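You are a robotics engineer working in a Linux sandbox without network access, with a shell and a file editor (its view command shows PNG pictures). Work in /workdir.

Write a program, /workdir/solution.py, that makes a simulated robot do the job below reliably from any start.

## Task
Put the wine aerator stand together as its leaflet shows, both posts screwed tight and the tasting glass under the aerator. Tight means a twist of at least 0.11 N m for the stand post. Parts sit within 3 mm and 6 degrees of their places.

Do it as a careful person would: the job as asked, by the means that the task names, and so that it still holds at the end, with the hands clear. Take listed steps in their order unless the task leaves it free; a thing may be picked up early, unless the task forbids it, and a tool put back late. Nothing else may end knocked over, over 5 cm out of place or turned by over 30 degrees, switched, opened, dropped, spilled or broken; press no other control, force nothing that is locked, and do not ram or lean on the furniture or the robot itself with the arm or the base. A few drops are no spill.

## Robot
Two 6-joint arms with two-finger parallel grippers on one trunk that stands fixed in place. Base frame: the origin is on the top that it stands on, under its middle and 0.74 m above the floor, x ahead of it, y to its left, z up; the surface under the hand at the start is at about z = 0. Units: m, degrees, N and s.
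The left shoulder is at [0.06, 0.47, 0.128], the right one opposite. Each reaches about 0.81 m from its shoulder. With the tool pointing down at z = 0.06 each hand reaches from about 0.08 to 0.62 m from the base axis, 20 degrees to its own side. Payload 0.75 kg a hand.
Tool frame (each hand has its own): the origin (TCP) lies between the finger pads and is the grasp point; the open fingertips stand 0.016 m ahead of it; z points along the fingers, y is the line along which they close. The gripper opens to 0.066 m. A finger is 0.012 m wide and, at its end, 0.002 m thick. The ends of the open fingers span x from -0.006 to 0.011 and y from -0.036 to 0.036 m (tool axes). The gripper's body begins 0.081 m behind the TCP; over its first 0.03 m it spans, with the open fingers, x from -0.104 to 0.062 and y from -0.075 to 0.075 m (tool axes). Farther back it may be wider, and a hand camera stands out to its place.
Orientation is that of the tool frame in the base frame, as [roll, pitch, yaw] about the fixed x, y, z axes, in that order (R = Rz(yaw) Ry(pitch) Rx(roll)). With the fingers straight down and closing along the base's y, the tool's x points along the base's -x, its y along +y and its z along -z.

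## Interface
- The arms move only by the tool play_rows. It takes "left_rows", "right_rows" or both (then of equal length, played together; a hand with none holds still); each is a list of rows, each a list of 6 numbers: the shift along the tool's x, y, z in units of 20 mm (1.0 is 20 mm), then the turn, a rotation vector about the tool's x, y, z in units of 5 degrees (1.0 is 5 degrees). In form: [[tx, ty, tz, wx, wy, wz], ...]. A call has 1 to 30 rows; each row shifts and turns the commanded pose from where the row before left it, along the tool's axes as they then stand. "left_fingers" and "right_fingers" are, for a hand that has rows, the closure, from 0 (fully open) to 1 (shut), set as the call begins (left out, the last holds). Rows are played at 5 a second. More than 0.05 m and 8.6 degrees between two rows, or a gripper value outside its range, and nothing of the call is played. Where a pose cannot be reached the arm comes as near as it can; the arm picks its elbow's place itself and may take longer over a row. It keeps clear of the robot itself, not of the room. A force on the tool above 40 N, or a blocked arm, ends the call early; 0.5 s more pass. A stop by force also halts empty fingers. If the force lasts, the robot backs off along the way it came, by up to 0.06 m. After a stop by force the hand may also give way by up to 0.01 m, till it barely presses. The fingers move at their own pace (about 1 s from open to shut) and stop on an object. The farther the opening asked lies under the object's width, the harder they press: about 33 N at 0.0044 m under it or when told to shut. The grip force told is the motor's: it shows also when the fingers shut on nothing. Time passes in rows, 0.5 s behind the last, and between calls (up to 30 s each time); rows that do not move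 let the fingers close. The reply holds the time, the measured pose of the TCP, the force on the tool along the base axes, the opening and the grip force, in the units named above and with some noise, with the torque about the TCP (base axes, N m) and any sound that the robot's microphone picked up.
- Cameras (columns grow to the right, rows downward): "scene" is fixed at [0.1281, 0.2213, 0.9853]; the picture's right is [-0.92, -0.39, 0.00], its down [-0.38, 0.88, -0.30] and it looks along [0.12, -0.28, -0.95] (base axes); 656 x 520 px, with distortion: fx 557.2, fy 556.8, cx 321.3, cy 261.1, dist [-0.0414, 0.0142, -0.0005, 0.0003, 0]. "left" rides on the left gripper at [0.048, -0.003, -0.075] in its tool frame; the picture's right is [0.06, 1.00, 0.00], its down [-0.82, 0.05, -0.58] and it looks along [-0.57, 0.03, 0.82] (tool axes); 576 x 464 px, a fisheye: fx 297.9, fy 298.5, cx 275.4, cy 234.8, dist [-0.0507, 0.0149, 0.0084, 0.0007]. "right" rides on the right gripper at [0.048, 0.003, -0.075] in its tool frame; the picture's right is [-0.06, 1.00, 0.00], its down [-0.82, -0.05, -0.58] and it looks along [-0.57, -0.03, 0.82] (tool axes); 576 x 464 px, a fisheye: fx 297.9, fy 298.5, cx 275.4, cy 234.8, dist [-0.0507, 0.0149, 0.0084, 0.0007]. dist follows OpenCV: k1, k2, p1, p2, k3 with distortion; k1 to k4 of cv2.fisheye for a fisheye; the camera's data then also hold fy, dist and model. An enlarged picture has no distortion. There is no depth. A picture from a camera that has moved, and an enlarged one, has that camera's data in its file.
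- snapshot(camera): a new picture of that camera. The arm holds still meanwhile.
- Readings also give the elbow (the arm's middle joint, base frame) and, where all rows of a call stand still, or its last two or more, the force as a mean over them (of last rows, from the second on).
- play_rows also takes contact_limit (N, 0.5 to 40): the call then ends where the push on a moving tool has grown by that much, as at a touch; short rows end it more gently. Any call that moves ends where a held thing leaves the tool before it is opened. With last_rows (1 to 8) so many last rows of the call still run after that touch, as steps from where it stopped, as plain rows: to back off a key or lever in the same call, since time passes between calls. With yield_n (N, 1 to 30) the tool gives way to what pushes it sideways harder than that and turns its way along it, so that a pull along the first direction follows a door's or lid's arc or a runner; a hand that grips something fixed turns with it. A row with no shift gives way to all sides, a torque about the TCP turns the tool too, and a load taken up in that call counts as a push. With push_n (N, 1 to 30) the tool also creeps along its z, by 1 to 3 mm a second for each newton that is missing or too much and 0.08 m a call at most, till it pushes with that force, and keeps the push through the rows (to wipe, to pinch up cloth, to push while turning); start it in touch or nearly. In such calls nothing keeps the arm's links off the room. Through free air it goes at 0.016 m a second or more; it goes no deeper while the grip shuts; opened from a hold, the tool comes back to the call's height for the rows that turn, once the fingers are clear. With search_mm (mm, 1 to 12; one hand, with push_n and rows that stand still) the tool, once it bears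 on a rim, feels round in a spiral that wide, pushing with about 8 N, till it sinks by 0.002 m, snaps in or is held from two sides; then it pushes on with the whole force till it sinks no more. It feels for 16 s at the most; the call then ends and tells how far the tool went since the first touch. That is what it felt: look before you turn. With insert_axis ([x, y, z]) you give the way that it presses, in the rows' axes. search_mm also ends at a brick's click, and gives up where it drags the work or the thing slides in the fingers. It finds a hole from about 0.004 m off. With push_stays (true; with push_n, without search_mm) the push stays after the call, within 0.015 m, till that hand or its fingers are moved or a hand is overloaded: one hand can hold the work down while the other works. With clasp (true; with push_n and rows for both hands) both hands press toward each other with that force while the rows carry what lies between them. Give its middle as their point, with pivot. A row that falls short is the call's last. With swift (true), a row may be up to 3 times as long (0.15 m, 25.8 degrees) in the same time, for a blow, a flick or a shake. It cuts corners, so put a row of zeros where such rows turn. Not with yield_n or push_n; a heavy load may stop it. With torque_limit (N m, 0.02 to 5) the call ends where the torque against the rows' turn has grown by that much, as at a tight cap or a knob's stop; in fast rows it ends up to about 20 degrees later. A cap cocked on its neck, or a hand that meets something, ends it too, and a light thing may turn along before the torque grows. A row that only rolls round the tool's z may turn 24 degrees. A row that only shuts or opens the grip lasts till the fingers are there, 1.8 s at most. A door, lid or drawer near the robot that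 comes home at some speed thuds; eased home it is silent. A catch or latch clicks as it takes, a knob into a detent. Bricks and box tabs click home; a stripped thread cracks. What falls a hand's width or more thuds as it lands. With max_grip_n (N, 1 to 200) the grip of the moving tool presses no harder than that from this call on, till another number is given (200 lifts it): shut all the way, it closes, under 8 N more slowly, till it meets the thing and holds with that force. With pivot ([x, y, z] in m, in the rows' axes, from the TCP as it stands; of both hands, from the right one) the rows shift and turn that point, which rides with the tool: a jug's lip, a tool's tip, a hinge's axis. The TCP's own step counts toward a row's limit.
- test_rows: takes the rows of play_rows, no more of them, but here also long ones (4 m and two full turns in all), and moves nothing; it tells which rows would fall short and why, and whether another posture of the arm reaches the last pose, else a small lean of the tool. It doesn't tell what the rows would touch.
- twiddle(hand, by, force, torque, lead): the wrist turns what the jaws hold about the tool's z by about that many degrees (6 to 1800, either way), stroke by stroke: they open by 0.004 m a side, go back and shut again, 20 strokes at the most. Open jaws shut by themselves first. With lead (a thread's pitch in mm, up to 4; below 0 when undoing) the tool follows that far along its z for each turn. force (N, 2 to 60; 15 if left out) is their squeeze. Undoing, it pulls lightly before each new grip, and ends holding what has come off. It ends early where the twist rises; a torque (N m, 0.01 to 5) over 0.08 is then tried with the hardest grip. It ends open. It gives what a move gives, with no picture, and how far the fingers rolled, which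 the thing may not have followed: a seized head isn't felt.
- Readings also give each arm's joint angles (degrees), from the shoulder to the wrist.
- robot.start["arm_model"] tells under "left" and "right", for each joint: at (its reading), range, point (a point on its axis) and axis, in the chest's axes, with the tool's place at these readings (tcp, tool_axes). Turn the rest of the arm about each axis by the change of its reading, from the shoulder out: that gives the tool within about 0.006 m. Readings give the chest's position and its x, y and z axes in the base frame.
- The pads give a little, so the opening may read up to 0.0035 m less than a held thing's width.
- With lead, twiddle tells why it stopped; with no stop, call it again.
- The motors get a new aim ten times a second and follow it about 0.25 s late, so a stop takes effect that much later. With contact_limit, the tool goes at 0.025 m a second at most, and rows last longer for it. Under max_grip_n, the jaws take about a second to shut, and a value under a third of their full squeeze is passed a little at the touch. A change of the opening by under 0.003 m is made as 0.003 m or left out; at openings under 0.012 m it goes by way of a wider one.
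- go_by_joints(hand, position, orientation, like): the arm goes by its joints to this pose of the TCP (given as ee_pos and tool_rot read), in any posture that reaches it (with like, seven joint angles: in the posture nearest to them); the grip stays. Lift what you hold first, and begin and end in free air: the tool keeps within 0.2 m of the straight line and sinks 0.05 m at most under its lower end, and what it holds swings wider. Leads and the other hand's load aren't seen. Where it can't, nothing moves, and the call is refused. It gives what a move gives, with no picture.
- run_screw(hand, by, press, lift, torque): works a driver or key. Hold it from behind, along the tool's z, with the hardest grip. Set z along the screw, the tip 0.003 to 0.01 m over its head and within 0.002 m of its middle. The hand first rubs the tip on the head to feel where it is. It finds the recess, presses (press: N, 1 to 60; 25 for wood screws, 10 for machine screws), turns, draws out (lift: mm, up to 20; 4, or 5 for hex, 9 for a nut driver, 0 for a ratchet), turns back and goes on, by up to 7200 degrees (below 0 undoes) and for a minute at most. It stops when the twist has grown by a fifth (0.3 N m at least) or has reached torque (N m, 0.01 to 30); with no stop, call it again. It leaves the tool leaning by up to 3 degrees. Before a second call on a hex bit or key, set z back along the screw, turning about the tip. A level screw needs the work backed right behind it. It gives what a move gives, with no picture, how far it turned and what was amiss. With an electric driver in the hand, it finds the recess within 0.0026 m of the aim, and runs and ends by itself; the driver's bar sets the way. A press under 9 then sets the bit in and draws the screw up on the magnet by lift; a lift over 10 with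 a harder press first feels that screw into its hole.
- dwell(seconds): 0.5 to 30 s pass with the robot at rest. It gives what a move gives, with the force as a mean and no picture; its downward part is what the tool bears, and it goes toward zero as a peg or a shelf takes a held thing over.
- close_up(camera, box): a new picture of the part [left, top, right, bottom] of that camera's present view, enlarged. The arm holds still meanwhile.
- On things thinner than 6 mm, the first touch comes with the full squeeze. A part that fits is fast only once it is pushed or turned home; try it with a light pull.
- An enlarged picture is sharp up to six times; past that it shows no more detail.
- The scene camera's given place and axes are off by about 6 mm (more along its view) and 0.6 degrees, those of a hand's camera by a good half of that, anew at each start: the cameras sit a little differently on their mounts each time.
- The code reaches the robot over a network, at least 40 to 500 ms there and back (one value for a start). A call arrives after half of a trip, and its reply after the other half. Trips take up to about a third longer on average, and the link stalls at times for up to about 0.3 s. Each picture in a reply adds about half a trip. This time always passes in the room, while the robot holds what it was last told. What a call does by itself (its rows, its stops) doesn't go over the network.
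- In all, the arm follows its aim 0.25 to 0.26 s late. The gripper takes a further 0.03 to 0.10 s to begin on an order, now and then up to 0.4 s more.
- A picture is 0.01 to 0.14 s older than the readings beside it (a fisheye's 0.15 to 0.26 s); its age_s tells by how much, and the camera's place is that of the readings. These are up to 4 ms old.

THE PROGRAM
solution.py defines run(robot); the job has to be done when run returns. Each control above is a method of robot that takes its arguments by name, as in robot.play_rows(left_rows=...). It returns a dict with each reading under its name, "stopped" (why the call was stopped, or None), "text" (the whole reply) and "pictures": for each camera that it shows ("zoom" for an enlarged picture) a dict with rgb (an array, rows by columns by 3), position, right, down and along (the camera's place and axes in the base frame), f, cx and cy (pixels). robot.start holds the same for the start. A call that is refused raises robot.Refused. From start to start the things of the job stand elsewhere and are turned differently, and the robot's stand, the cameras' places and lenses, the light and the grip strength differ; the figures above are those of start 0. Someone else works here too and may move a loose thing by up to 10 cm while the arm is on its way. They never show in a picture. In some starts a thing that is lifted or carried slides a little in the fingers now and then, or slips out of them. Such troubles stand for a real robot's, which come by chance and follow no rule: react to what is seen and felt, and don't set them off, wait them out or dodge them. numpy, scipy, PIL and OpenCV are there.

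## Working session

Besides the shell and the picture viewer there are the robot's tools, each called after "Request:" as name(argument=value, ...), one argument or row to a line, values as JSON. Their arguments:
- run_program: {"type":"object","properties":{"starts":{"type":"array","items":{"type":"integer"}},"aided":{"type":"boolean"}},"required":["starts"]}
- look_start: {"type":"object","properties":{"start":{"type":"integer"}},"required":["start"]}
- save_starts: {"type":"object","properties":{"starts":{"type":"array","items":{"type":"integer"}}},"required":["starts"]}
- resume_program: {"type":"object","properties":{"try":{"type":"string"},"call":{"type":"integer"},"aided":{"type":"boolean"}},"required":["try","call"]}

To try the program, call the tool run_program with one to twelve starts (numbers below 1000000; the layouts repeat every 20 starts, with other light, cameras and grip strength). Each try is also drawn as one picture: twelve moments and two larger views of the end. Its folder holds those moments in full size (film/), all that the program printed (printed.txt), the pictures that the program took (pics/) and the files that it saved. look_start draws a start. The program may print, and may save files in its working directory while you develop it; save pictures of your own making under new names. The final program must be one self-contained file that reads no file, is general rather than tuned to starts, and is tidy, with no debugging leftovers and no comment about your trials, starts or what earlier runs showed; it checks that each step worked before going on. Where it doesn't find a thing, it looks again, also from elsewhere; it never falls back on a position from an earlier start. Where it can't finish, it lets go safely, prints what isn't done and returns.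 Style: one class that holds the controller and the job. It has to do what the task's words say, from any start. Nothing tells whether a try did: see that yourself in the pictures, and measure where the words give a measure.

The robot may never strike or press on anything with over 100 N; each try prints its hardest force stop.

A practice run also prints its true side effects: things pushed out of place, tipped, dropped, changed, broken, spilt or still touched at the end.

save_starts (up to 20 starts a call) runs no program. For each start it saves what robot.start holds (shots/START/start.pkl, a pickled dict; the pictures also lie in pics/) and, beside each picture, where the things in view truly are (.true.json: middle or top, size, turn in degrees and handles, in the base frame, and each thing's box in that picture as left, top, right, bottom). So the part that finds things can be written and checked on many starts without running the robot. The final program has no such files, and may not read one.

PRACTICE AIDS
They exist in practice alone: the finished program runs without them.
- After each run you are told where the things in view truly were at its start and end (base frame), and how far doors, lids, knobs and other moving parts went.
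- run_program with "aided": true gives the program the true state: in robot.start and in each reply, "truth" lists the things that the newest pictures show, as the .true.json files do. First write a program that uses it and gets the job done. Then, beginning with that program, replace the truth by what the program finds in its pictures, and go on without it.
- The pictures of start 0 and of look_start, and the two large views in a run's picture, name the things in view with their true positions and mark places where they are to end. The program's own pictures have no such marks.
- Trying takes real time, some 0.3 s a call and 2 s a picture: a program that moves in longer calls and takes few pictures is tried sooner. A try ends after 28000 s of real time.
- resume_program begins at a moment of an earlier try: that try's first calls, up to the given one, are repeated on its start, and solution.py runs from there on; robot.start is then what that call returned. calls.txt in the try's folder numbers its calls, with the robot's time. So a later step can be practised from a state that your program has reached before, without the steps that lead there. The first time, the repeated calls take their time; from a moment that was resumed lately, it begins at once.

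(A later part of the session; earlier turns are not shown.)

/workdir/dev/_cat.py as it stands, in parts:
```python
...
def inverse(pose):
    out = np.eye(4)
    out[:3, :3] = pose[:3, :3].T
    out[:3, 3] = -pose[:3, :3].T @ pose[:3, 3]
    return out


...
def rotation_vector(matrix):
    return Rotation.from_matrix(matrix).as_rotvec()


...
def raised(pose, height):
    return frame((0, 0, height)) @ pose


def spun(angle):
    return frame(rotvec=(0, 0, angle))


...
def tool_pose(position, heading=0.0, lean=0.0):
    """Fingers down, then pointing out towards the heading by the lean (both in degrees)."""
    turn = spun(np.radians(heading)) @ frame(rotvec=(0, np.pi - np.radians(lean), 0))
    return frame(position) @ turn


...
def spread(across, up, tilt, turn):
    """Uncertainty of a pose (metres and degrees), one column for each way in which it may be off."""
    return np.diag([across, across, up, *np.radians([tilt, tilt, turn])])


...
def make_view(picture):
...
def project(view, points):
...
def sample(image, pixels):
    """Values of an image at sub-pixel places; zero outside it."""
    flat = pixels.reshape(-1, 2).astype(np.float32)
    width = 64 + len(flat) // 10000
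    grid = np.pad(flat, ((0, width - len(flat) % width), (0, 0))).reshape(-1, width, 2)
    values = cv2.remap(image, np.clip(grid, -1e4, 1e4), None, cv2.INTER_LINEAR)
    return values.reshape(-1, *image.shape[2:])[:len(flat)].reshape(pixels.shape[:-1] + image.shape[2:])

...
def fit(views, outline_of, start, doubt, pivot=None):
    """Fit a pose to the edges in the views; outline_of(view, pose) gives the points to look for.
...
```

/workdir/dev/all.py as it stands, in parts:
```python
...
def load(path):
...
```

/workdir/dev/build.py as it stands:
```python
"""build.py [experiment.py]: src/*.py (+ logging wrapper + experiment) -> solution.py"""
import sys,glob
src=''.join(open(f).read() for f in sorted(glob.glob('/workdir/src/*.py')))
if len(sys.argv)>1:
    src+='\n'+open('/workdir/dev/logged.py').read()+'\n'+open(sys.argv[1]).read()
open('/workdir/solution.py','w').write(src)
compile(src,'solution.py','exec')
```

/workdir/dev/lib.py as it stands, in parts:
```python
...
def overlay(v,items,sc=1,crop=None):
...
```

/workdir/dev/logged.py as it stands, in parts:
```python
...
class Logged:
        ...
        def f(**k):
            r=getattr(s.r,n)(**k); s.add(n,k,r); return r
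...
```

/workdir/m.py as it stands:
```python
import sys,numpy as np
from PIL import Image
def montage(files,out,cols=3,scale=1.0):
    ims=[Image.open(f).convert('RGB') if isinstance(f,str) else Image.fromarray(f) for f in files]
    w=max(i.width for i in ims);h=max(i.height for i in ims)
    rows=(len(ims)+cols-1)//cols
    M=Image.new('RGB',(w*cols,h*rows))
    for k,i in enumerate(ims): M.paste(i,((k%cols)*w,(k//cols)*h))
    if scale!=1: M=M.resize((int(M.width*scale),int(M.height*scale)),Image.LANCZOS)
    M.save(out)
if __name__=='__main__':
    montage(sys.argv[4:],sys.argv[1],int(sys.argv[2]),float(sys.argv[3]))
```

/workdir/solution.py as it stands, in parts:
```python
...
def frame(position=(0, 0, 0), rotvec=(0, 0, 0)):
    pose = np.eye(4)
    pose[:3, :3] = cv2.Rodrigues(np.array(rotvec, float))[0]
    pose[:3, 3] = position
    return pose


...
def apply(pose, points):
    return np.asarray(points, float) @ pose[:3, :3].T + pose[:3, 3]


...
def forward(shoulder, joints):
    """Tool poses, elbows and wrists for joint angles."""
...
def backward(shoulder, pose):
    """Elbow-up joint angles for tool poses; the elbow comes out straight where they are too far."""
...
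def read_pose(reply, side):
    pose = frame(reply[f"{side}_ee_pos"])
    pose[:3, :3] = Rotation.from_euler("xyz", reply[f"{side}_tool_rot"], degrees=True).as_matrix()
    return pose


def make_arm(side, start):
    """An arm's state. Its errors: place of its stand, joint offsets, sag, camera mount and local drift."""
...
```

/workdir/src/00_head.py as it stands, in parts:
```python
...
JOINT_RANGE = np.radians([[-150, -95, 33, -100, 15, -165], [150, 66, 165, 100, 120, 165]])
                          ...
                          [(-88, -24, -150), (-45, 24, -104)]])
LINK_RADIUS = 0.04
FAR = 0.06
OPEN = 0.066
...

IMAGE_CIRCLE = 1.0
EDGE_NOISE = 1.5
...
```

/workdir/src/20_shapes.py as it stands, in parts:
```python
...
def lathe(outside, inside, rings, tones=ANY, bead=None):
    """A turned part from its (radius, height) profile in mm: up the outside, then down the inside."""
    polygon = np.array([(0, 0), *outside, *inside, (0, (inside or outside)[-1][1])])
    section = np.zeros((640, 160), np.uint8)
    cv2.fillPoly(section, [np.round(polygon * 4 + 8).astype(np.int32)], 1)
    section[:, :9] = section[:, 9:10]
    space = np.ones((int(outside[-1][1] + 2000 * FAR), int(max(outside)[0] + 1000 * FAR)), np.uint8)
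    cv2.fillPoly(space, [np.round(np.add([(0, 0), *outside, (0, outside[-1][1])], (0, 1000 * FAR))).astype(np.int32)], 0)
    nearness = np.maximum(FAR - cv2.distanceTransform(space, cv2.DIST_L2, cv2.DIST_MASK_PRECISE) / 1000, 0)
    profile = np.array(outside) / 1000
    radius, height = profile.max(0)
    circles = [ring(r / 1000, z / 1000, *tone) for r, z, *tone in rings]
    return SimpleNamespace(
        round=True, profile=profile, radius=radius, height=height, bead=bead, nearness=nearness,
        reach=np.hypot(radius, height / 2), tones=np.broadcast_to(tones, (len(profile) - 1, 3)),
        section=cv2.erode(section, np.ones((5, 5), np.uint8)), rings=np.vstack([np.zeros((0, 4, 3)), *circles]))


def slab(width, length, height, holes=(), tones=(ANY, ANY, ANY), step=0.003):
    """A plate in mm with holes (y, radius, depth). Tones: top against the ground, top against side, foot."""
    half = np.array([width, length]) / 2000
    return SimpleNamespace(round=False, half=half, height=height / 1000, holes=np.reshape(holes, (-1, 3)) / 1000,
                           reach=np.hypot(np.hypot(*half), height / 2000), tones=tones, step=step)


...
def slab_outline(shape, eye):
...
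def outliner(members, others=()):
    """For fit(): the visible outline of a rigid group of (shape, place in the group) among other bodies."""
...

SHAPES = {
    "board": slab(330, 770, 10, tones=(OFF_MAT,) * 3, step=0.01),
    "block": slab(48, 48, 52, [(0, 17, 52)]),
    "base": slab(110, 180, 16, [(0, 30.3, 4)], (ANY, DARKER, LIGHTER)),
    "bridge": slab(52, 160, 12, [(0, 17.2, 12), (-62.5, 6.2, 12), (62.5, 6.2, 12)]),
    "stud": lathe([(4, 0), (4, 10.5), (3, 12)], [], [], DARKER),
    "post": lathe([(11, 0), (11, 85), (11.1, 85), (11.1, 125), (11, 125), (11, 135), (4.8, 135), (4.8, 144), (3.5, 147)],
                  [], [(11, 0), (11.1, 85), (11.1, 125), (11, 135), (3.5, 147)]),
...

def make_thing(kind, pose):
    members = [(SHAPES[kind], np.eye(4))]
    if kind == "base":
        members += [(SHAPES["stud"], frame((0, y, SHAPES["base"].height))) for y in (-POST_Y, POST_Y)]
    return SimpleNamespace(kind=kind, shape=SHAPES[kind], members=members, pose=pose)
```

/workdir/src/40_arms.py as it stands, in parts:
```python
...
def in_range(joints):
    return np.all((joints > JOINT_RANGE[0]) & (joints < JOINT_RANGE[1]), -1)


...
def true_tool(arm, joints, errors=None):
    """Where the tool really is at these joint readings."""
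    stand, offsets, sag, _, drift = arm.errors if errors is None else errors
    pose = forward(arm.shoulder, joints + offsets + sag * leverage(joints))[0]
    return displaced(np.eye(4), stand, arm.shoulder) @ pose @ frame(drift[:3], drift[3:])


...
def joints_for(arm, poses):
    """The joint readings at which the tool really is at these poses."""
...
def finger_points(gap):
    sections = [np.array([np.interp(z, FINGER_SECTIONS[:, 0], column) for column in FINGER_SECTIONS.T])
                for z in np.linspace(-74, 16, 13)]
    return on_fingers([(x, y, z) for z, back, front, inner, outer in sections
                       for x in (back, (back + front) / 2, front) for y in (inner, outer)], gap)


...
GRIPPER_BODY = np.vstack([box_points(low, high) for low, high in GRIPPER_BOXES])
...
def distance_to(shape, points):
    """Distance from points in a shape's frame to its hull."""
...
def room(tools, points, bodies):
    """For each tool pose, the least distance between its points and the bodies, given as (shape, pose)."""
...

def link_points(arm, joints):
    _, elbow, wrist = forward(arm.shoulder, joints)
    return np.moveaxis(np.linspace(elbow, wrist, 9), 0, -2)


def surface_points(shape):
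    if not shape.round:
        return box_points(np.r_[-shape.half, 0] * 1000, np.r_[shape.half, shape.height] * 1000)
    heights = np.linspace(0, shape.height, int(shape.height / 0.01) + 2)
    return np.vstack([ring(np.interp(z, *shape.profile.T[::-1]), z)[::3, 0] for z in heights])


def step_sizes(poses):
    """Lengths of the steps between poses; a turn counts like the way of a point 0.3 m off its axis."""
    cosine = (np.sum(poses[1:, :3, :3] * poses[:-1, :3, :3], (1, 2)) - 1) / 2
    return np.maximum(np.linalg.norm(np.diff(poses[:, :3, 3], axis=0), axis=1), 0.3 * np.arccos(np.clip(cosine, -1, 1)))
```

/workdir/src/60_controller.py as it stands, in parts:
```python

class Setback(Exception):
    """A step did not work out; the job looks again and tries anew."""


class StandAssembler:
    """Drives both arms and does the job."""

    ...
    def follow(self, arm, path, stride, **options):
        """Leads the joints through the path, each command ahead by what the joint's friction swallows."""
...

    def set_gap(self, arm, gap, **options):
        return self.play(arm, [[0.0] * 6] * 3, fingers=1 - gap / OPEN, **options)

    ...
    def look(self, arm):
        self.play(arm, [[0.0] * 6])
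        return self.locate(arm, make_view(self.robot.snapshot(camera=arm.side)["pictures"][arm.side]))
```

```bash
cd /workdir; head -32 runs/011_start3/printed.txt | tail -25 | cut -c1-220; cat > /tmp/a.py <<'E'
exec(open('/workdir/dev/lib.py').read())
L=load('runs/011_start3/log.pkl');ims=[]
for i,e in enumerate(L[:80]):
    if e[0] in('snapshot','close_up') and i>30:
        p=list(e[2]['pictures'].values())[0];ims.append(cv2.resize(p['rgb'],(576,464)));print(i,e[0],end=';')
    elif 40<i<60: print(i,e[2]['left_ee_pos'],e[2]['left_ft_force'],e[2]['left_finger_gap'],e[2]['stopped'],[k for k in e[2] if not k.startswith(('left','right','chest','text','time','pict','stop','truth'))])
montage(ims[:9],'v/a.png',3,.8)
E
python3 /tmp/a.py
```

```text
post 0.5695379572762179 [-0.05  0.51  0.11 -0.   -0.03  0.  ]
27 [-0.52 -0.45 -0.21  0.12  0.25  0.12]
[ 1.25 -0.35  0.46  0.16 -0.12 -0.35]
31 [ 0.76 -0.11  1.97 -0.13 -0.07  0.06]
0.0208 32.8
[-0.8   0.66 -4.5   0.14  0.32  0.07]
39 [-0.14  0.07  1.97  0.1   0.03 -0.03]
inhand 0.7007555436274049 0.5755910826973999 [ 1.06 -0.62  1.45 -0.63 -0.87  0.  ] drift [-0.09  0.17  0.24 -0.04  0.   -0.04]
aim 0.03 [ 4.25 -1.18  1.62 -0.16 -0.82 -0.06] 2 [-0.58 -0.2  -0.42 -0.01  0.02 -0.01]
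inhand 0.45631361206762056 0.5797240672058237 [-0.02  0.08  0.28 -0.01 -0.07  0.  ] drift [-0.24 -0.09  0.13  0.05 -0.02 -0.04]
aim 0.016 [-0.76 -1.    1.65 -0.27 -0.04 -0.06] 3 [ 0.28 -0.62 -0.16 -0.18 -0.    0.04]
53 [  4.21  -0.89  13.46  -0.68  -1.13 -11.5 ] [1.9, -1.9, 13.6]
  post 0.5312981823046962 0.01461986657810751 [ 0.02  0.06  4.15 -0.2  -0.33  0.  ]
0 72
[[-80.31 -60.58 -40.52 -20.37  -0.44  19.54  39.31  59.36  79.38  99.52]
 [  5.     8.    12.     4.    11.     8.     4.     8.     9.     8.  ]
 [ -0.8    1.6   -2.    -0.8   -2.    -1.1   -0.9   -1.3    1.7    1.4 ]
 [  3.64   2.16   5.74   5.6    5.64   3.5    6.82   6.46   2.13   2.66]]
  post 0.5343004446769261 0.020537276534769385 [-0.08  0.12  3.97 -0.08 -0.3   0.  ]
1 90
[[-80.57 -60.63 -40.51 -20.67  -0.71  19.58  39.2   59.63  79.64  99.28]
 [ 10.     8.     8.     8.     8.     9.     7.     7.     5.     3.  ]
 [ -0.3   -1.3   -1.    -0.1   -2.6   -1.5    0.4   -2.5   -1.9    0.7 ]
 [  6.77   1.34   5.88   6.62   2.2    1.58   5.71   2.28   0.14   7.49]]
  post 0.5221083639196471 0.018230058374686862 [-0.3   0.48  4.55 -0.7  -0.42  0.  ]
32 snapshot;36 snapshot;40 snapshot;41 close_up;42 [0.334, 0.0677, 0.1651] [0.6, -1.2, 0.5] 0.0208 None []
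43 [0.3316, 0.0687, 0.1641] [6.4, -9.4, 0.2] 0.0208 None []
44 [0.3308, 0.0684, 0.1632] [8.3, -11.7, 2.0] 0.0208 None []
45 [0.3307, 0.0685, 0.1632] [9.3, -11.9, 1.3] 0.0208 None []
46 snapshot;47 close_up;48 [0.3307, 0.0684, 0.1509] [0.5, -1.6, 2.9] 0.0208 None []
49 [0.3307, 0.0684, 0.1487] [-7.2, 10.3, -2.9] 0.0208 None []
50 [0.3319, 0.0671, 0.1471] [8.1, -11.2, 0.3] 0.0208 None []
51 [0.3318, 0.0686, 0.1491] [6.6, -11.2, 0.0] 0.0208 None []
52 [0.3337, 0.0695, 0.1465] [1.9, -1.9, 13.6] 0.0208 None []
53 [0.3332, 0.0701, 0.1379] [1.9, -0.5, 3.8] 0.0339 None []
54 [0.3279, 0.0764, 0.1277] [7.8, -10.3, 1.1] 0.0339 None []
55 [0.3273, 0.0751, 0.1358] [1.4, -1.7, -2.4] 0.0339 None []
56 [0.3275, 0.0746, 0.1356] [-4.9, 8.0, -1.7] 0.0339 None []
57 [0.3278, 0.0736, 0.1359] [-6.4, 8.9, -3.4] 0.0339 None []
58 [0.3279, 0.0734, 0.1359] [-5.5, 8.5, -2.3] 0.0339 None []
59 snapshot;60 close_up;77 snapshot;78 close_up;
```

View /workdir/v/a.png

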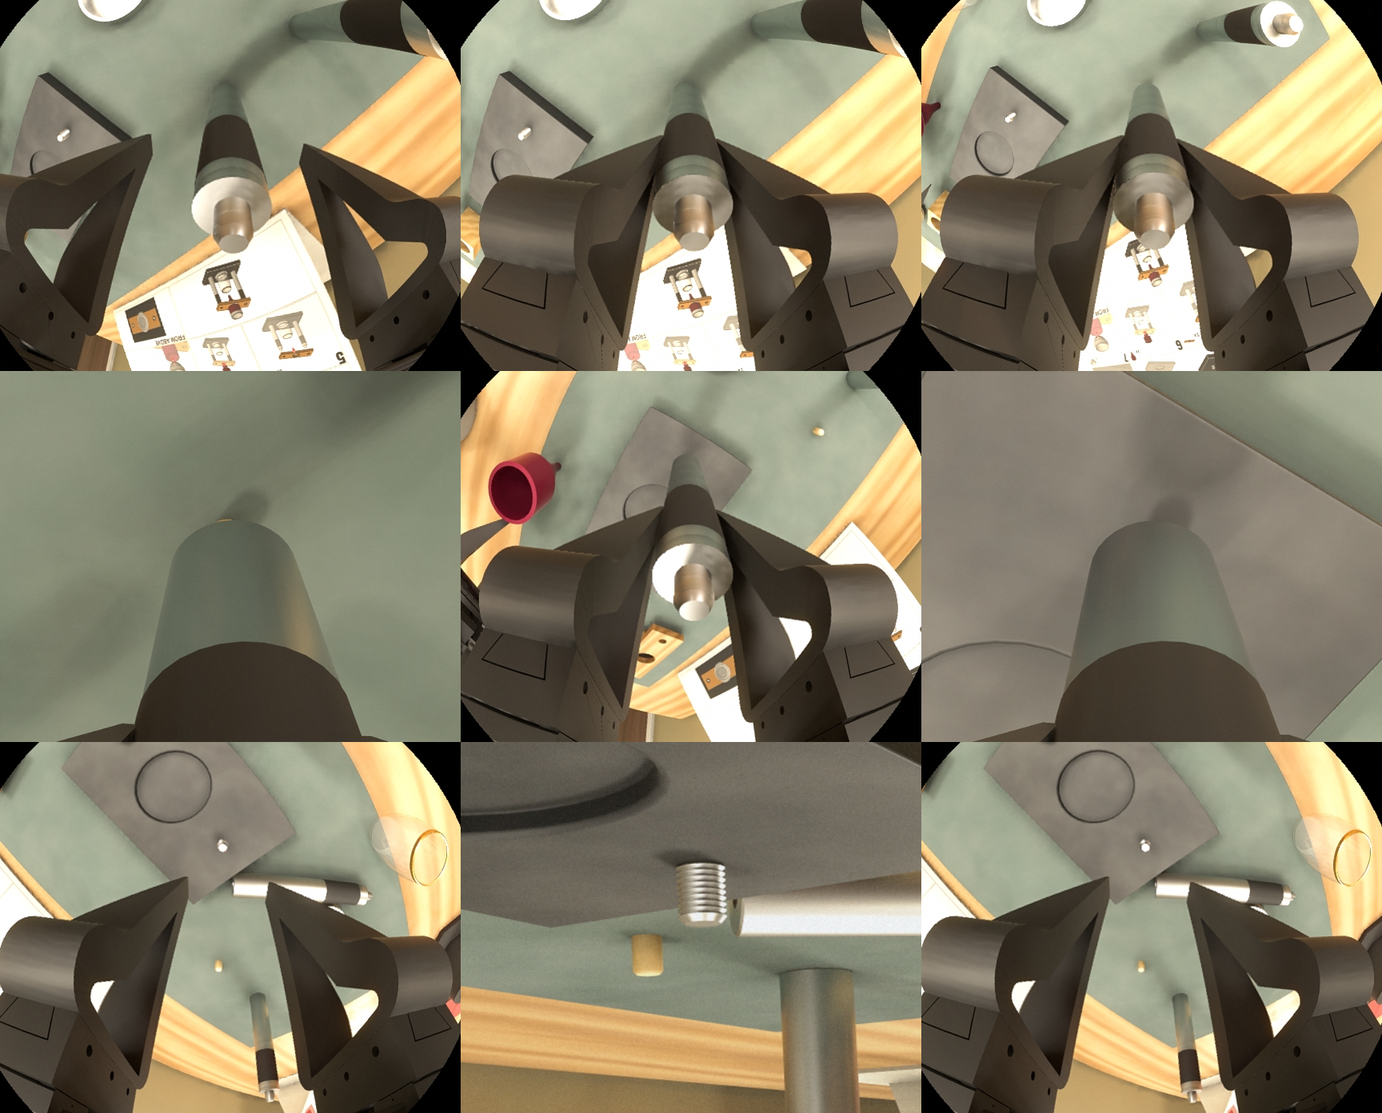

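```bash
cd /workdir
cat > dev/fine.py <<'E'
exec(open('/workdir/dev/lib.py').read())
def trail(path,h):
    L=load(path);a=make_arm(h,L[0][2]);C=read_pose(L[0][2],h);out=[]
    for i,e in enumerate(L):
        if e[0]!='play_rows':continue
        for r in e[1].get(h+'_rows',[]): C=C@frame(np.array(r[:3])*.02,np.radians(np.array(r[3:])*5))
        T=read_pose(e[2],h);q=backward(a.shoulder,T);qc=backward(a.shoulder,C)
        _,el,wr=forward(a.shoulder,q);u=Rotation.from_euler('ZY',[q[0],q[1]+q[2]]);u5=u*Rotation.from_euler('Z',q[3])
        ax=[np.array([0,0,1.]),u.apply([0,1,0]),u.apply([0,1,0]),u.apply([0,0,1]),u5.apply([0,1,0]),T[:3,2]];pt=[a.shoulder,a.shoulder,el,wr,wr,wr]
        F=np.array(e[2].get(h+'_mean force',e[2][h+'_ft_force']));M=np.array(e[2][h+'_ft_torque'])
        tau=np.array([x@(M+np.cross(T[:3,3]-p,F)) for x,p in zip(ax,pt)])
        out.append((i,q,qc,tau,len(e[1].get(h+'_rows',[])),e[2]['stopped']))
    return out
if __name__=='__main__':
  o=trail(sys.argv[1],sys.argv[2])
  for p,n in zip(o,o[1:]):
    if int(sys.argv[3])<=n[0]<=int(sys.argv[4]) and n[4]: print('%3d %2d'%(n[0],n[4]),'dq',np.degrees(n[1]-p[1]),'lead',np.degrees(n[2]-n[1]),'tau',-n[3])
E
python3 dev/fine.py runs/011_start3/log.pkl left 20 62 | sed 's/  */ /g'
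```

```text
 20 9 dq [ 0.05 -0.23 11.39 0.12 -11.91 0.27] lead [-0.08 0.57 0.33 0.33 -0.01 -0.08] tau [0.04 1.55 1.18 0.13 0.07 0.08]
 21 2 dq [-0.04 0.42 -0.08 -0.01 0.39 0.04] lead [-0.24 0.38 -0.42 0.36 -0.05 -0.36] tau [-0.32 -0.82 -2.86 -0.06 -1.84 0.09]
 22 3 dq [-0.02 -0.04 -0.15 0.26 0.01 -0.04] lead [-0.32 -0.85 -0.32 0.13 -0.26 -0.61] tau [-0.22 -1.81 -1.49 -0.06 -0.21 -0.04]
 23 2 dq [-0.09 -0.06 0.01 -0.12 -0.25 -0.58] lead [-0.3 -0.93 0.5 0.01 -0.07 -0.28] tau [-0.3 -0.14 2.38 -0.2 2.04 -0.1 ]
 24 2 dq [-0.05 -0.35 0.49 -0.38 -0.04 0.18] lead [-0.24 -0.67 0.09 0.26 0.17 -0.13] tau [-0.01 0.22 3.05 -0. 2.27 0.06]
 25 2 dq [-0.02 0.27 -0.36 0.19 0.45 -0.05] lead [ 0.07 0.32 -0.37 0.33 -0.05 0.08] tau [ 0.16 -0.88 -3.06 0.15 -1.96 0.05]
 26 2 dq [ 0.03 0.17 -0.29 0. 0.12 0.03] lead [ 0.13 0.14 -0.12 0.39 -0.38 0.25] tau [ 0.23 -0.52 -2.25 0.14 -1.65 0.08]
 27 4 dq [ 0.03 0.71 2.6 0.27 -3.57 0.46] lead [ 0.17 0.12 0.89 0.19 -0.61 -0.05] tau [-0.05 1.22 0.96 -0.02 0.08 0.07]
 28 2 dq [ 0.08 -0.2 0.91 -0.13 -0.78 -0.09] lead [ 0.11 -0.95 0.45 0.11 -0.07 -0.26] tau [ 0.28 0.42 2.71 0.2 1.92 -0.02]
 29 2 dq [ 0.02 -0. -0.28 -0.11 0.72 -0.19] lead [-0.22 -0.98 -0.09 0.15 -0.25 -0.28] tau [-0. -1.21 -0.34 -0.01 0.27 0.06]
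 30 2 dq [-0.01 -0.06 -0.49 -0.03 0.04 0.01] lead [-0.29 -0.94 0.23 0.21 -0.49 -0.3 ] tau [-0.17 -0.96 -0.31 -0.14 0.15 -0.02]
 31 1 dq [ 0.01 0.01 -0.06 -0.02 -0.05 0.01] lead [-0.29 -0.95 0.29 0.24 -0.45 -0.32] tau [-0.02 -0.7 0.31 -0.06 0.54 -0.04]
 33 3 dq [-0.05 -0.09 0.09 -0.08 -0.29 -0.03] lead [-0.25 -0.86 0.2 0.31 -0.15 -0.29] tau [-0.01 -0.17 0.8 -0.01 0.79 -0.03]
 34 3 dq [ 0. -0.01 -0.03 0. 0.03 -0. ] lead [-0.25 -0.86 0.23 0.31 -0.19 -0.29] tau [ 0.07 0.09 0.69 -0.02 0.56 -0.03]
 35 1 dq [-0.01 -0.02 0.01 -0. 0.01 -0.01] lead [-0.24 -0.84 0.21 0.31 -0.19 -0.28] tau [-0.06 0.08 0.69 -0.01 0.58 -0.01]
 37 7 dq [ 0.03 -0.99 -6.66 0.02 8.48 -0.04] lead [-0.31 -1.08 -0.79 0.4 0.32 -0.25] tau [ 0.01 -2.46 -1.31 0.03 0.33 -0.05]
 38 2 dq [-0.07 -0.04 -1.17 0.15 0.97 0.02] lead [-0.3 -1.1 -0.38 0.35 -0.15 -0.25] tau [ 0.03 -1.79 -0.31 0.03 0.64 -0.07]
 39 1 dq [-0. 0.03 -0.1 -0. 0.07 -0. ] lead [-0.3 -1.13 -0.28 0.35 -0.23 -0.25] tau [-0.02 -1.77 -0.26 0.02 0.67 -0.05]
 42 24 dq [-16.45 5.38 -8.03 0.26 2.56 -4.96] lead [-0.32 0.25 -0.44 -0.02 0.27 -0.36] tau [ 0.11 0.08 0.28 0.03 0.14 -0.02]
 43 2 dq [-0.04 0.02 0.19 -0.3 0.44 -0.08] lead [ 0.02 -1.09 0.21 -0.31 0.06 -0.32] tau [-0.02 -0.19 2.39 -0.1 2.38 0.02]
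 44 2 dq [ 0.03 -0.1 0.34 -0.31 -0.29 0.01] lead [ 0.07 -1.06 0.08 -0.28 0.15 -0.03] tau [-0.19 0.37 3.28 -0.05 2.73 0.03]
 45 1 dq [-0. -0.03 0.06 -0. -0.02 -0. ] lead [ 0.07 -1.02 0.03 -0.28 0.17 -0.02] tau [-0.12 -0.06 2.95 -0.04 2.65 0.02]
 48 5 dq [ 0.01 -0.11 2.53 -0.03 -2.61 0.07] lead [ 0.13 0.45 0.17 -0.09 0.13 -0.01] tau [0.18 1.3 1.09 0.15 0.2 0.05]
 49 2 dq [-0.01 0.61 -0.56 0.02 0.66 -0.03] lead [ 0.2 0.08 -0.11 0.01 -0.33 0.02] tau [ 0.02 -1.02 -3.32 0.03 -2.32 0.07]
 50 2 dq [ 0.02 0.01 0.26 0.02 -0.78 0.05] lead [ 0.25 -1.26 0.49 0.09 -0.13 0. ] tau [-0.29 -0.23 2.88 0.01 2.64 0.07]
 51 2 dq [ 0.1 -0.41 0.3 -0.02 0.01 -0. ] lead [ 0.2 -1.22 0.41 0.19 0.06 -0.01] tau [ 0.32 -0.22 2.77 0.24 2.64 0.07]
 52 15 dq [ 0.03 -0.8 1.78 0.53 -2.08 0.09] lead [-0.12 1.07 1.02 -0.23 -0.43 -0.1 ] tau [-0.19 6.28 4.22 -0.03 0.1 -0.05]
 53 3 dq [-0.02 0.52 0.81 0.02 -0.62 -0.01] lead [-0.1 0.54 0.21 -0.25 0.2 -0.09] tau [-0.15 2.06 1.64 -0.09 0.24 -0.1 ]
 54 8 dq [ -0.02 -0.57 2.98 -0.17 -1.07 -29.49] lead [-0.21 -0.98 0.47 -0.24 -0.1 -0.43] tau [-0.22 0.43 3.23 -0.15 2.44 -0.08]
 55 18 dq [ -0.08 -0.92 -0.09 -0.15 -0.12 -80.02] lead [-0.23 -0.76 -0.04 -0.15 -0.05 -0.55] tau [-0.02 -1.02 -0.04 -0.04 0.61 -0.08]
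 56 2 dq [-0. 0.12 -0.15 -0.03 0.03 -0.4 ] lead [-0.25 0.41 -0.37 -0.02 0.11 -0.27] tau [-0.15 -0.67 -2.56 -0.13 -1.77 -0.05]
 57 2 dq [-0.03 0.3 -0.54 -0.01 0.34 0.06] lead [-0.23 0.22 -0.17 0.12 -0.22 -0.03] tau [ 0.1 -1.4 -3.32 0.04 -1.99 0.05]
 58 1 dq [-0. 0.05 -0.08 -0. 0.03 -0. ] lead [-0.23 0.17 -0.09 0.12 -0.25 -0.03] tau [ 0.12 -0.9 -2.98 0.12 -2. 0.07]
 61 3 dq [-0.02 0.07 -0.17 0.02 0.01 0.08] lead [-0.21 0.1 0.09 0.1 -0.26 -0.1 ] tau [-0.07 -0.26 -1.29 0.04 -1.02 0.09]
 62 4 dq [ 0. -0.05 0.12 0.26 -0.15 19.83] lead [-0.21 0.15 -0. -0.17 -0.15 0.07] tau [-0.13 -0.49 -1.19 -0.1 -0.85 0.06]
```

```bash
cd /workdir; python3 dev/fine.py runs/011_start3/log.pkl left 62 90 | sed 's/  */ /g; s/tau.*//' ; python3 - <<'E'
import sys; sys.path.insert(0,'/workdir/dev')
from base import load
L=load('/workdir/runs/011_start3/log.pkl')
for i in range(62,72): r=L[i][2];print(r['time'],r['left_ee_pos'],r['left_tool_rot'],r['left_joint angles'],r['left_ft_force'],r['left_ft_torque'])
E
```

```text
 62 4 dq [ 0. -0.05 0.12 0.26 -0.15 19.83] lead [-0.21 0.15 -0. -0.17 -0.15 0.07] 
 63 4 dq [-0. 0.02 0.17 0.02 -0.28 19.72] lead [-0.21 0.13 -0.15 -0.19 0.1 0.34] 
 64 4 dq [-0.03 0.06 -0.12 -0.02 0.27 20.07] lead [-0.18 0.08 0. -0.17 -0.2 0.28] 
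 65 4 dq [-0.01 -0.01 0.01 -0.04 -0.05 20.15] lead [-0.17 0.09 0.02 -0.13 -0.18 0.13] 
 66 4 dq [-0.01 0. -0.02 0.01 0.04 19.93] lead [-0.16 0.09 0.07 -0.14 -0.25 0.2 ] 
 67 4 dq [ 0.02 0.06 -0.1 -0.06 0.09 19.98] lead [-0.18 0.03 0.2 -0.08 -0.38 0.22] 
 68 4 dq [-0.02 -0.06 0.06 0.05 -0.18 19.77] lead [-0.16 0.08 0.16 -0.13 -0.23 0.45] 
 69 4 dq [ 0.02 0.05 -0.09 -0.04 0.11 20.05] lead [-0.18 0.04 0.29 -0.09 -0.36 0.4 ] 
 70 4 dq [-0.02 0. 0.01 0.11 -0.12 20.02] lead [-0.16 0.04 0.3 -0.2 -0.27 0.38] 
 71 4 dq [-0.02 -0.03 0.06 -0.06 -0.07 20.14] lead [-0.14 0.06 0.27 -0.14 -0.23 0.24] 
 72 3 dq [ 0.03 -0.02 0.03 -0.08 0.01 0.24] lead [-0.17 0.08 0.24 -0.05 -0.24 0. ] 
 73 26 dq [ -0.07 0.01 0.11 0.02 0.11 -119.2 ] lead [ 0.01 -0.31 0.53 -0.11 -0.49 -0.56] 
 74 18 dq [ 0.02 -0.02 0.21 -0.09 -0.14 -80.69] lead [ 0.17 -0.72 0.67 -0.07 -0.65 -0.44] 
 75 2 dq [ 0.12 -0.16 0.08 -0.04 -0.23 0.03] lead [ 0.2 -1.13 0.83 0.01 -0.59 -0.17] 
 76 1 dq [ 0.01 -0.02 0.02 0. 0.01 0.01] lead [ 0.19 -1.11 0.82 0.01 -0.59 -0.18] 
 79 3 dq [ 0.03 -0.19 0.09 -0.03 -0.31 -0.06] lead [ 0.16 -0.91 0.73 0.04 -0.29 -0.11] 
 80 4 dq [ 0.06 0. -0.07 0.09 0.31 19.59] lead [ 0.1 -0.91 0.83 -0.05 -0.63 0.3 ] 
 81 4 dq [ 0.02 -0.04 0.03 0.05 0.17 19.94] lead [ 0.08 -0.88 0.82 -0.1 -0.82 0.36] 
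 82 4 dq [ 0.03 -0.08 0.14 -0.13 -0.29 20.12] lead [ 0.05 -0.8 0.72 0.02 -0.56 0.24] 
 83 4 dq [-0.02 -0. 0.06 0.01 -0.02 19.84] lead [ 0.07 -0.79 0.68 0.01 -0.57 0.4 ] 
 84 4 dq [ 0.01 0.02 -0.14 0.19 0.33 19.95] lead [ 0.06 -0.81 0.85 -0.18 -0.93 0.45] 
 85 4 dq [ 0.02 -0.07 0.22 -0.11 -0.07 20.29] lead [ 0.03 -0.74 0.66 -0.07 -0.89 0.16] 
 86 4 dq [ 0.02 -0.04 0.02 -0.02 -0.12 19.63] lead [ 0.01 -0.7 0.67 -0.05 -0.8 0.53] 
 87 4 dq [-0. -0.04 0.01 -0.01 0.06 20.43] lead [ 0.01 -0.66 0.69 -0.04 -0.89 0.1 ] 
 88 4 dq [-0.04 0.02 -0.07 0.03 0.09 20.01] lead [ 0.05 -0.67 0.78 -0.07 -1.01 0.1 ] 
 89 4 dq [ 0.01 -0.01 0.01 0.04 -0.39 19.64] lead [ 0.05 -0.66 0.81 -0.11 -0.64 0.45] 
 90 3 dq [ 0.01 -0.04 0.04 0.02 0. 0.3 ] lead [ 0.04 -0.62 0.77 -0.13 -0.65 0.15] 
105.6 [0.329, 0.0733, 0.136] [176.0, -1.5, -155.1] [55.5, 28.5, 0.0, 66.9, 0.9, 88.8, 80.3] [-1.9, 3.1, -0.8] [0.15, 0.02, 0.05]
107.3 [0.3292, 0.0731, 0.1349] [176.8, -2.7, -174.8] [55.5, 28.5, 0.0, 67.1, 0.8, 88.5, 60.5] [1.2, -1.8, 1.6] [-0.05, -0.06, 0.08]
109.0 [0.3287, 0.0733, 0.1351] [177.8, -3.8, 165.1] [55.5, 28.5, 0.0, 67.1, 0.9, 88.8, 40.5] [-3.3, 4.7, -2.0] [-0.07, -0.06, 0.12]
110.7 [0.3286, 0.0731, 0.1351] [179.3, -4.3, 144.9] [55.6, 28.5, 0.0, 67.0, 0.9, 88.8, 20.4] [-3.7, 4.2, -0.8] [0.02, -0.07, 0.04]
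112.4 [0.3285, 0.0731, 0.1352] [-179.2, -4.3, 124.9] [55.6, 28.5, 0.0, 67.0, 0.9, 88.9, 0.4] [-2.4, 5.1, -2.0] [-0.06, -0.07, 0.11]
114.0 [0.3285, 0.073, 0.1352] [-177.7, -3.8, 104.9] [55.6, 28.5, 0.0, 67.0, 0.9, 88.8, -19.6] [-2.1, 2.8, -1.1] [0.12, 0.02, 0.08]
115.7 [0.3287, 0.0727, 0.1353] [-176.7, -2.7, 85.1] [55.6, 28.5, 0.0, 66.9, 0.8, 88.8, -39.3] [-4.3, 5.3, -0.9] [-0.13, -0.03, 0.04]
117.3 [0.3287, 0.0727, 0.1354] [-175.9, -1.4, 65.1] [55.6, 28.5, 0.0, 66.9, 0.8, 88.8, -59.4] [-3.7, 5.3, -1.3] [-0.09, -0.04, 0.08]
119.1 [0.3291, 0.0725, 0.1353] [-175.8, 0.0, 45.1] [55.6, 28.5, 0.0, 66.9, 0.7, 88.7, -79.4] [1.4, -1.6, 1.7] [0.11, 0.04, 0.09]
120.8 [0.3288, 0.0723, 0.1352] [-176.1, 1.5, 25.0] [55.6, 28.5, 0.0, 66.9, 0.8, 88.6, -99.6] [1.5, -2.2, 1.4] [0.07, 0.02, 0.08]
```

```bash
cd /workdir
python3 - <<'E'
import re
s=open('/workdir/src/40_arms.py').read()
s=s.replace('''    return np.all((joints > JOINT_RANGE[0]) & (joints < JOINT_RANGE[1]), -1)
''','''    """Whether postures keep off the joints' ends, and keep the gripper's outrigger off the forearm."""
    folded = (np.abs(joints[..., 5]) > np.radians(120)) & (joints[..., 4] > np.radians(98))
    return np.all((joints > JOINT_RANGE[0]) & (joints < JOINT_RANGE[1]), -1) & ~folded
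''')
s=s.replace('''def link_points(arm, joints):
    _, elbow, wrist = forward(arm.shoulder, joints)
    return np.moveaxis(np.linspace(elbow, wrist, 9), 0, -2)
''','''def arm_room(arm, joints, bodies, gap, load=()):
    """For each posture, how far the forearm, the gripper and the points of its load stay from the bodies."""
    least = room(true_tool(arm, joints), np.vstack([GRIPPER_BODY, *finger_points(gap), *load]), bodies)
    forearm = np.linspace(*forward(arm.shoulder, joints)[1:], 9)
    for shape, pose in bodies:
        least = np.minimum(least, distance_to(shape, apply(inverse(pose), forearm)).min(0) - LINK_RADIUS)
    return least


def route(arm, goal, bodies, load):
    """Postures that lead to the goal posture with room to spare: straight, or by the shortest detour found."""
    ends = np.array([arm.joints, goal])
    tools = true_tool(arm, ends)
    tight = np.minimum(arm_room(arm, ends, bodies, arm.gap, load) - 0.002, TRAVEL_ROOM)

    def is_free(corners):
        for a, b in zip(corners, corners[1:]):
            path = np.linspace(a, b, int(np.abs(b - a).max() / 0.025) + 2)
            away = np.linalg.norm(true_tool(arm, path)[:, None, :3, 3] - tools[:, :3, 3], axis=2)
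            needed = np.minimum((tight + 0.1 * away).min(1), TRAVEL_ROOM)
            if any((arm_room(arm, path[k::4], bodies, arm.gap, load) < needed[k::4]).any()
                   for k in range(min(4, len(path)))):
                return False
        return True

    rng = np.random.default_rng(0)
    lifts = [joints_for(arm, raised(tools, height)) for height in (0.02, 0.05, 0.09, 0.14)]
    lifts += [ends - (0, angle, 0, 0, 0, 0) for angle in (0.05, 0.1, 0.17, 0.25, 0.35)]
    detours = [[], *([a] for a, _ in lifts), *([b] for _, b in lifts), *([a, b] for a, _ in lifts for _, b in lifts)]
    detours += [[ends.mean(0) + rng.normal(size=6) * (0.2, 0.25, 0.25, 0.1, 0.2, 0.3) - (0, 0.15, 0, 0, 0, 0)]
                for _ in range(60)]
    ways = [np.array([ends[0], *detour, goal]) for detour in detours if all(map(in_range, detour))]
    for way in sorted(ways, key=lambda way: step_sizes(true_tool(arm, way)).sum()):
        if is_free(way):
            return way[1:]
    raise Setback(f"the {arm.side} arm has no free way")
''')
open('/workdir/src/40_arms.py','w').write(s)
s=open('/workdir/src/00_head.py').read()
s=s.replace("LINK_RADIUS = 0.04\nFAR = 0.06","LINK_RADIUS = 0.035\nTRAVEL_ROOM = 0.018\nFAR = 0.08")
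s=s.replace("IMAGE_CIRCLE = 1.0","""SURVEY = [((0.30, 0.15, 0.24), -10, 0), ((0.22, 0.04, 0.22), -100, 15), ((0.17, 0.16, 0.24), -85, 0),
          ((0.36, 0.22, 0.24), -165, 0), ((0.18, 0.35, 0.25), -70, 0), ((0.24, 0.31, 0.26), 5, 5)]
PARKED = (0.27, 0.44, 0.29)

IMAGE_CIRCLE = 1.0""")
s+='''

class Setback(Exception):
    """A step did not work out; the job looks again and tries anew."""

'''
open('/workdir/src/00_head.py','w').write(s)
s=open('/workdir/src/60_controller.py').read()
s=s.replace('''class Setback(Exception):
    """A step did not work out; the job looks again and tries anew."""


''','')
s=s.replace('''    def set_gap(self''','''    def obstacles(self, but=()):
        """Everything to keep off. Until the parts are found, all the space that they may stand in counts."""
        bodies = [(SHAPES["table"], frame((0.3, 0, -SHAPES["table"].height))), (SHAPES["trunk"], np.eye(4)),
                  *((SHAPES["arm stand"], frame((*arm.shoulder[:2], 0))) for arm in self.arms)]
        if "board" in self.things:
            bodies.append((SHAPES["leaflet"], self.things["board"].pose @ LEAFLET))
        if "base" not in self.things:
            bodies.append((SHAPES["unknown"], frame((0.3, 0, 0))))
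        return bodies + self.bodies(but)

    def travel(self, arm, goal):
        """Takes the arm, and what it holds, through free air to a posture."""
        load = [apply(arm.grip, surface_points(arm.held.shape))] if arm.held else []
        self.follow(arm, route(arm, goal, self.obstacles(but=[arm.held]), load), 0.025 if arm.held else 0.04)

    def own_side(self, arm, position, heading=0, lean=0):
        """The posture for a pose that is given for the left arm; mirrored for the right one."""
        sign = np.sign(arm.shoulder[1])
        return joints_for(arm, tool_pose(np.multiply(position, (1, sign, 1)), sign * heading, lean))

    def park(self, arm):
        goal = self.own_side(arm, PARKED)
        if np.abs(goal - arm.joints).max() > 0.1:
            self.travel(arm, goal)

    def set_gap(self''')
s+='''
    def survey(self):
        """Pictures of the whole work area from both hands."""
        views = []
        for arm in self.arms:
            for place in SURVEY:
                self.travel(arm, self.own_side(arm, *place))
                views.append(self.look(arm))
            self.park(arm)
        return views
'''
open('/workdir/src/60_controller.py','w').write(s)
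s=open('/workdir/src/20_shapes.py').read()
s=s.replace('''SHAPES = {
''','''SHAPES = {
    "table": slab(1500, 2000, 100),
    "trunk": lathe([(58, 0), (58, 25), (40, 30), (40, 600)], [], []),
    "arm stand": lathe([(110, 0), (110, 20), (75, 30), (75, 130)], [], []),
    "leaflet": slab(20, 900, 330),
    "unknown": slab(500, 900, 160),
''').replace('''

def make_thing''','''LEAFLET = frame((0.195, 0, 0), (0, np.radians(35), 0))


def make_thing''')
s=s.replace("section = np.zeros((640, 160), np.uint8)","section = np.zeros(np.int32(polygon.max(0)[::-1] * 4 + 16), np.uint8)")
open('/workdir/src/20_shapes.py','w').write(s)
E
cat > src/50_finding.py <<'E'


# ---------------------------------------------------------------- finding things

def find_board(view):
    """The work board's pose from an overview: the rectangle with most green inside its border and least outside."""
    smooth = cv2.GaussianBlur(view.rgb, (0, 0), 1.5)
    redness = np.log((smooth[..., 0] + 8) / (smooth[..., 1] + 8))
    lit = smooth[..., 1] > 40
    green = np.clip((np.percentile(redness[lit], 3) + 0.12 - redness) / 0.04, 0, 1) * lit
    shape = SHAPES["board"]
    border = slab_outline(shape, np.array([0, 0, 1.0]))[::2]
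    shifts = np.mgrid[0.15:0.55:0.008, -0.2:0.2:0.008, 0:1].reshape(3, -1).T
    best = (-1, None)
    for angle in np.radians(np.arange(-12, 13, 2)):
        inner, outer = (sample(green, project(view, shifts[:, None] + apply(spun(angle), border[:, 0] + k * border[:, 2])))
                        for k in (-0.01, 0.01))
        score = (inner - outer).mean(1)
        if score.max() > best[0]:
            best = score.max(), frame(shifts[score.argmax()]) @ spun(angle)
    return fit([view], outliner([(shape, np.eye(4))]), best[1], spread(0.005, 0, 0, 1))
E
cat > /tmp/a.py <<'E'
exec(open('/workdir/dev/lib.py').read())
ims=[]
for st in range(20):
    s=pickle.load(open(f'shots/{st}/start.pkl','rb'));v=make_view(s['pictures']['scene']);t=time.time();f=find_board(v)
    tr=[x for x in json.load(open(f'shots/{st}/pics/000_scene.true.json'))['things'] if 'board' in x['name']][0]
    print(st,'%.2f'%f.score,(f.pose[:2,3]-tr['centre'][:2])*1e3,'%.2f %.1fs'%(np.degrees(rotation_vector(f.pose[:3,:3]))[2],time.time()-t),v.pose[:3,3])
    ims.append(overlay(v,[(outliner([(SHAPES['board'],np.eye(4))]),f.pose)]))
montage(ims,'v/a.png',5,.55)
E
python3 /tmp/a.py
```

```text
0 0.58 [1.76 2.91] -0.13 0.4s [0.13 0.22 0.99]
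1 0.38 [1.48 9.45] 0.21 0.4s [-0.34  1.05  1.23]
2 0.40 [  2.17 -15.17] -0.10 0.4s [-0.42 -0.95  1.34]
3 0.40 [-12.7    4.33] 0.33 0.4s [-0.48  0.97  1.2 ]
4 0.38 [-16.35  15.81] -0.87 0.4s [-0.23  1.05  1.22]
5 0.48 [-9.75 27.03] -0.15 0.4s [-0.36 -1.47  1.58]
6 0.52 [-5.31  1.54] 0.59 0.4s [-0.35  0.75  1.22]
7 0.51 [11.38  7.71] 0.34 0.4s [-0.45 -1.    1.28]
8 0.39 [-12.67  -0.42] 0.28 0.5s [-0.03  0.5   0.82]
9 0.38 [19.02 34.81] -0.38 0.4s [-0.54 -1.11  1.11]
10 0.57 [22.44  2.26] -0.24 0.5s [-0.56 -1.59  1.38]
11 0.46 [3.6  0.28] 0.03 0.4s [0.09 0.28 0.97]
12 0.53 [-5.33 11.88] -0.13 0.4s [-0.48 -1.65  1.31]
13 0.51 [ -6.25 -10.93] -0.34 0.4s [0.02 0.4  0.87]
14 0.42 [ 9.32 22.48] 0.02 0.4s [-0.42 -0.69  1.47]
15 0.44 [-4.39 -7.17] -0.14 0.5s [-0.51 -1.31  1.6 ]
16 0.56 [ 6.58 -6.44] 0.08 0.5s [-0.12  0.28  0.9 ]
17 0.41 [-10.96  -8.87] 0.32 0.4s [0.08 0.1  1.03]
18 0.52 [14.37  8.07] -0.44 0.5s [-0.23 -0.65  1.09]
19 0.44 [-2.79 28.78] -0.66 0.4s [-0.76  1.21  1.56]
```

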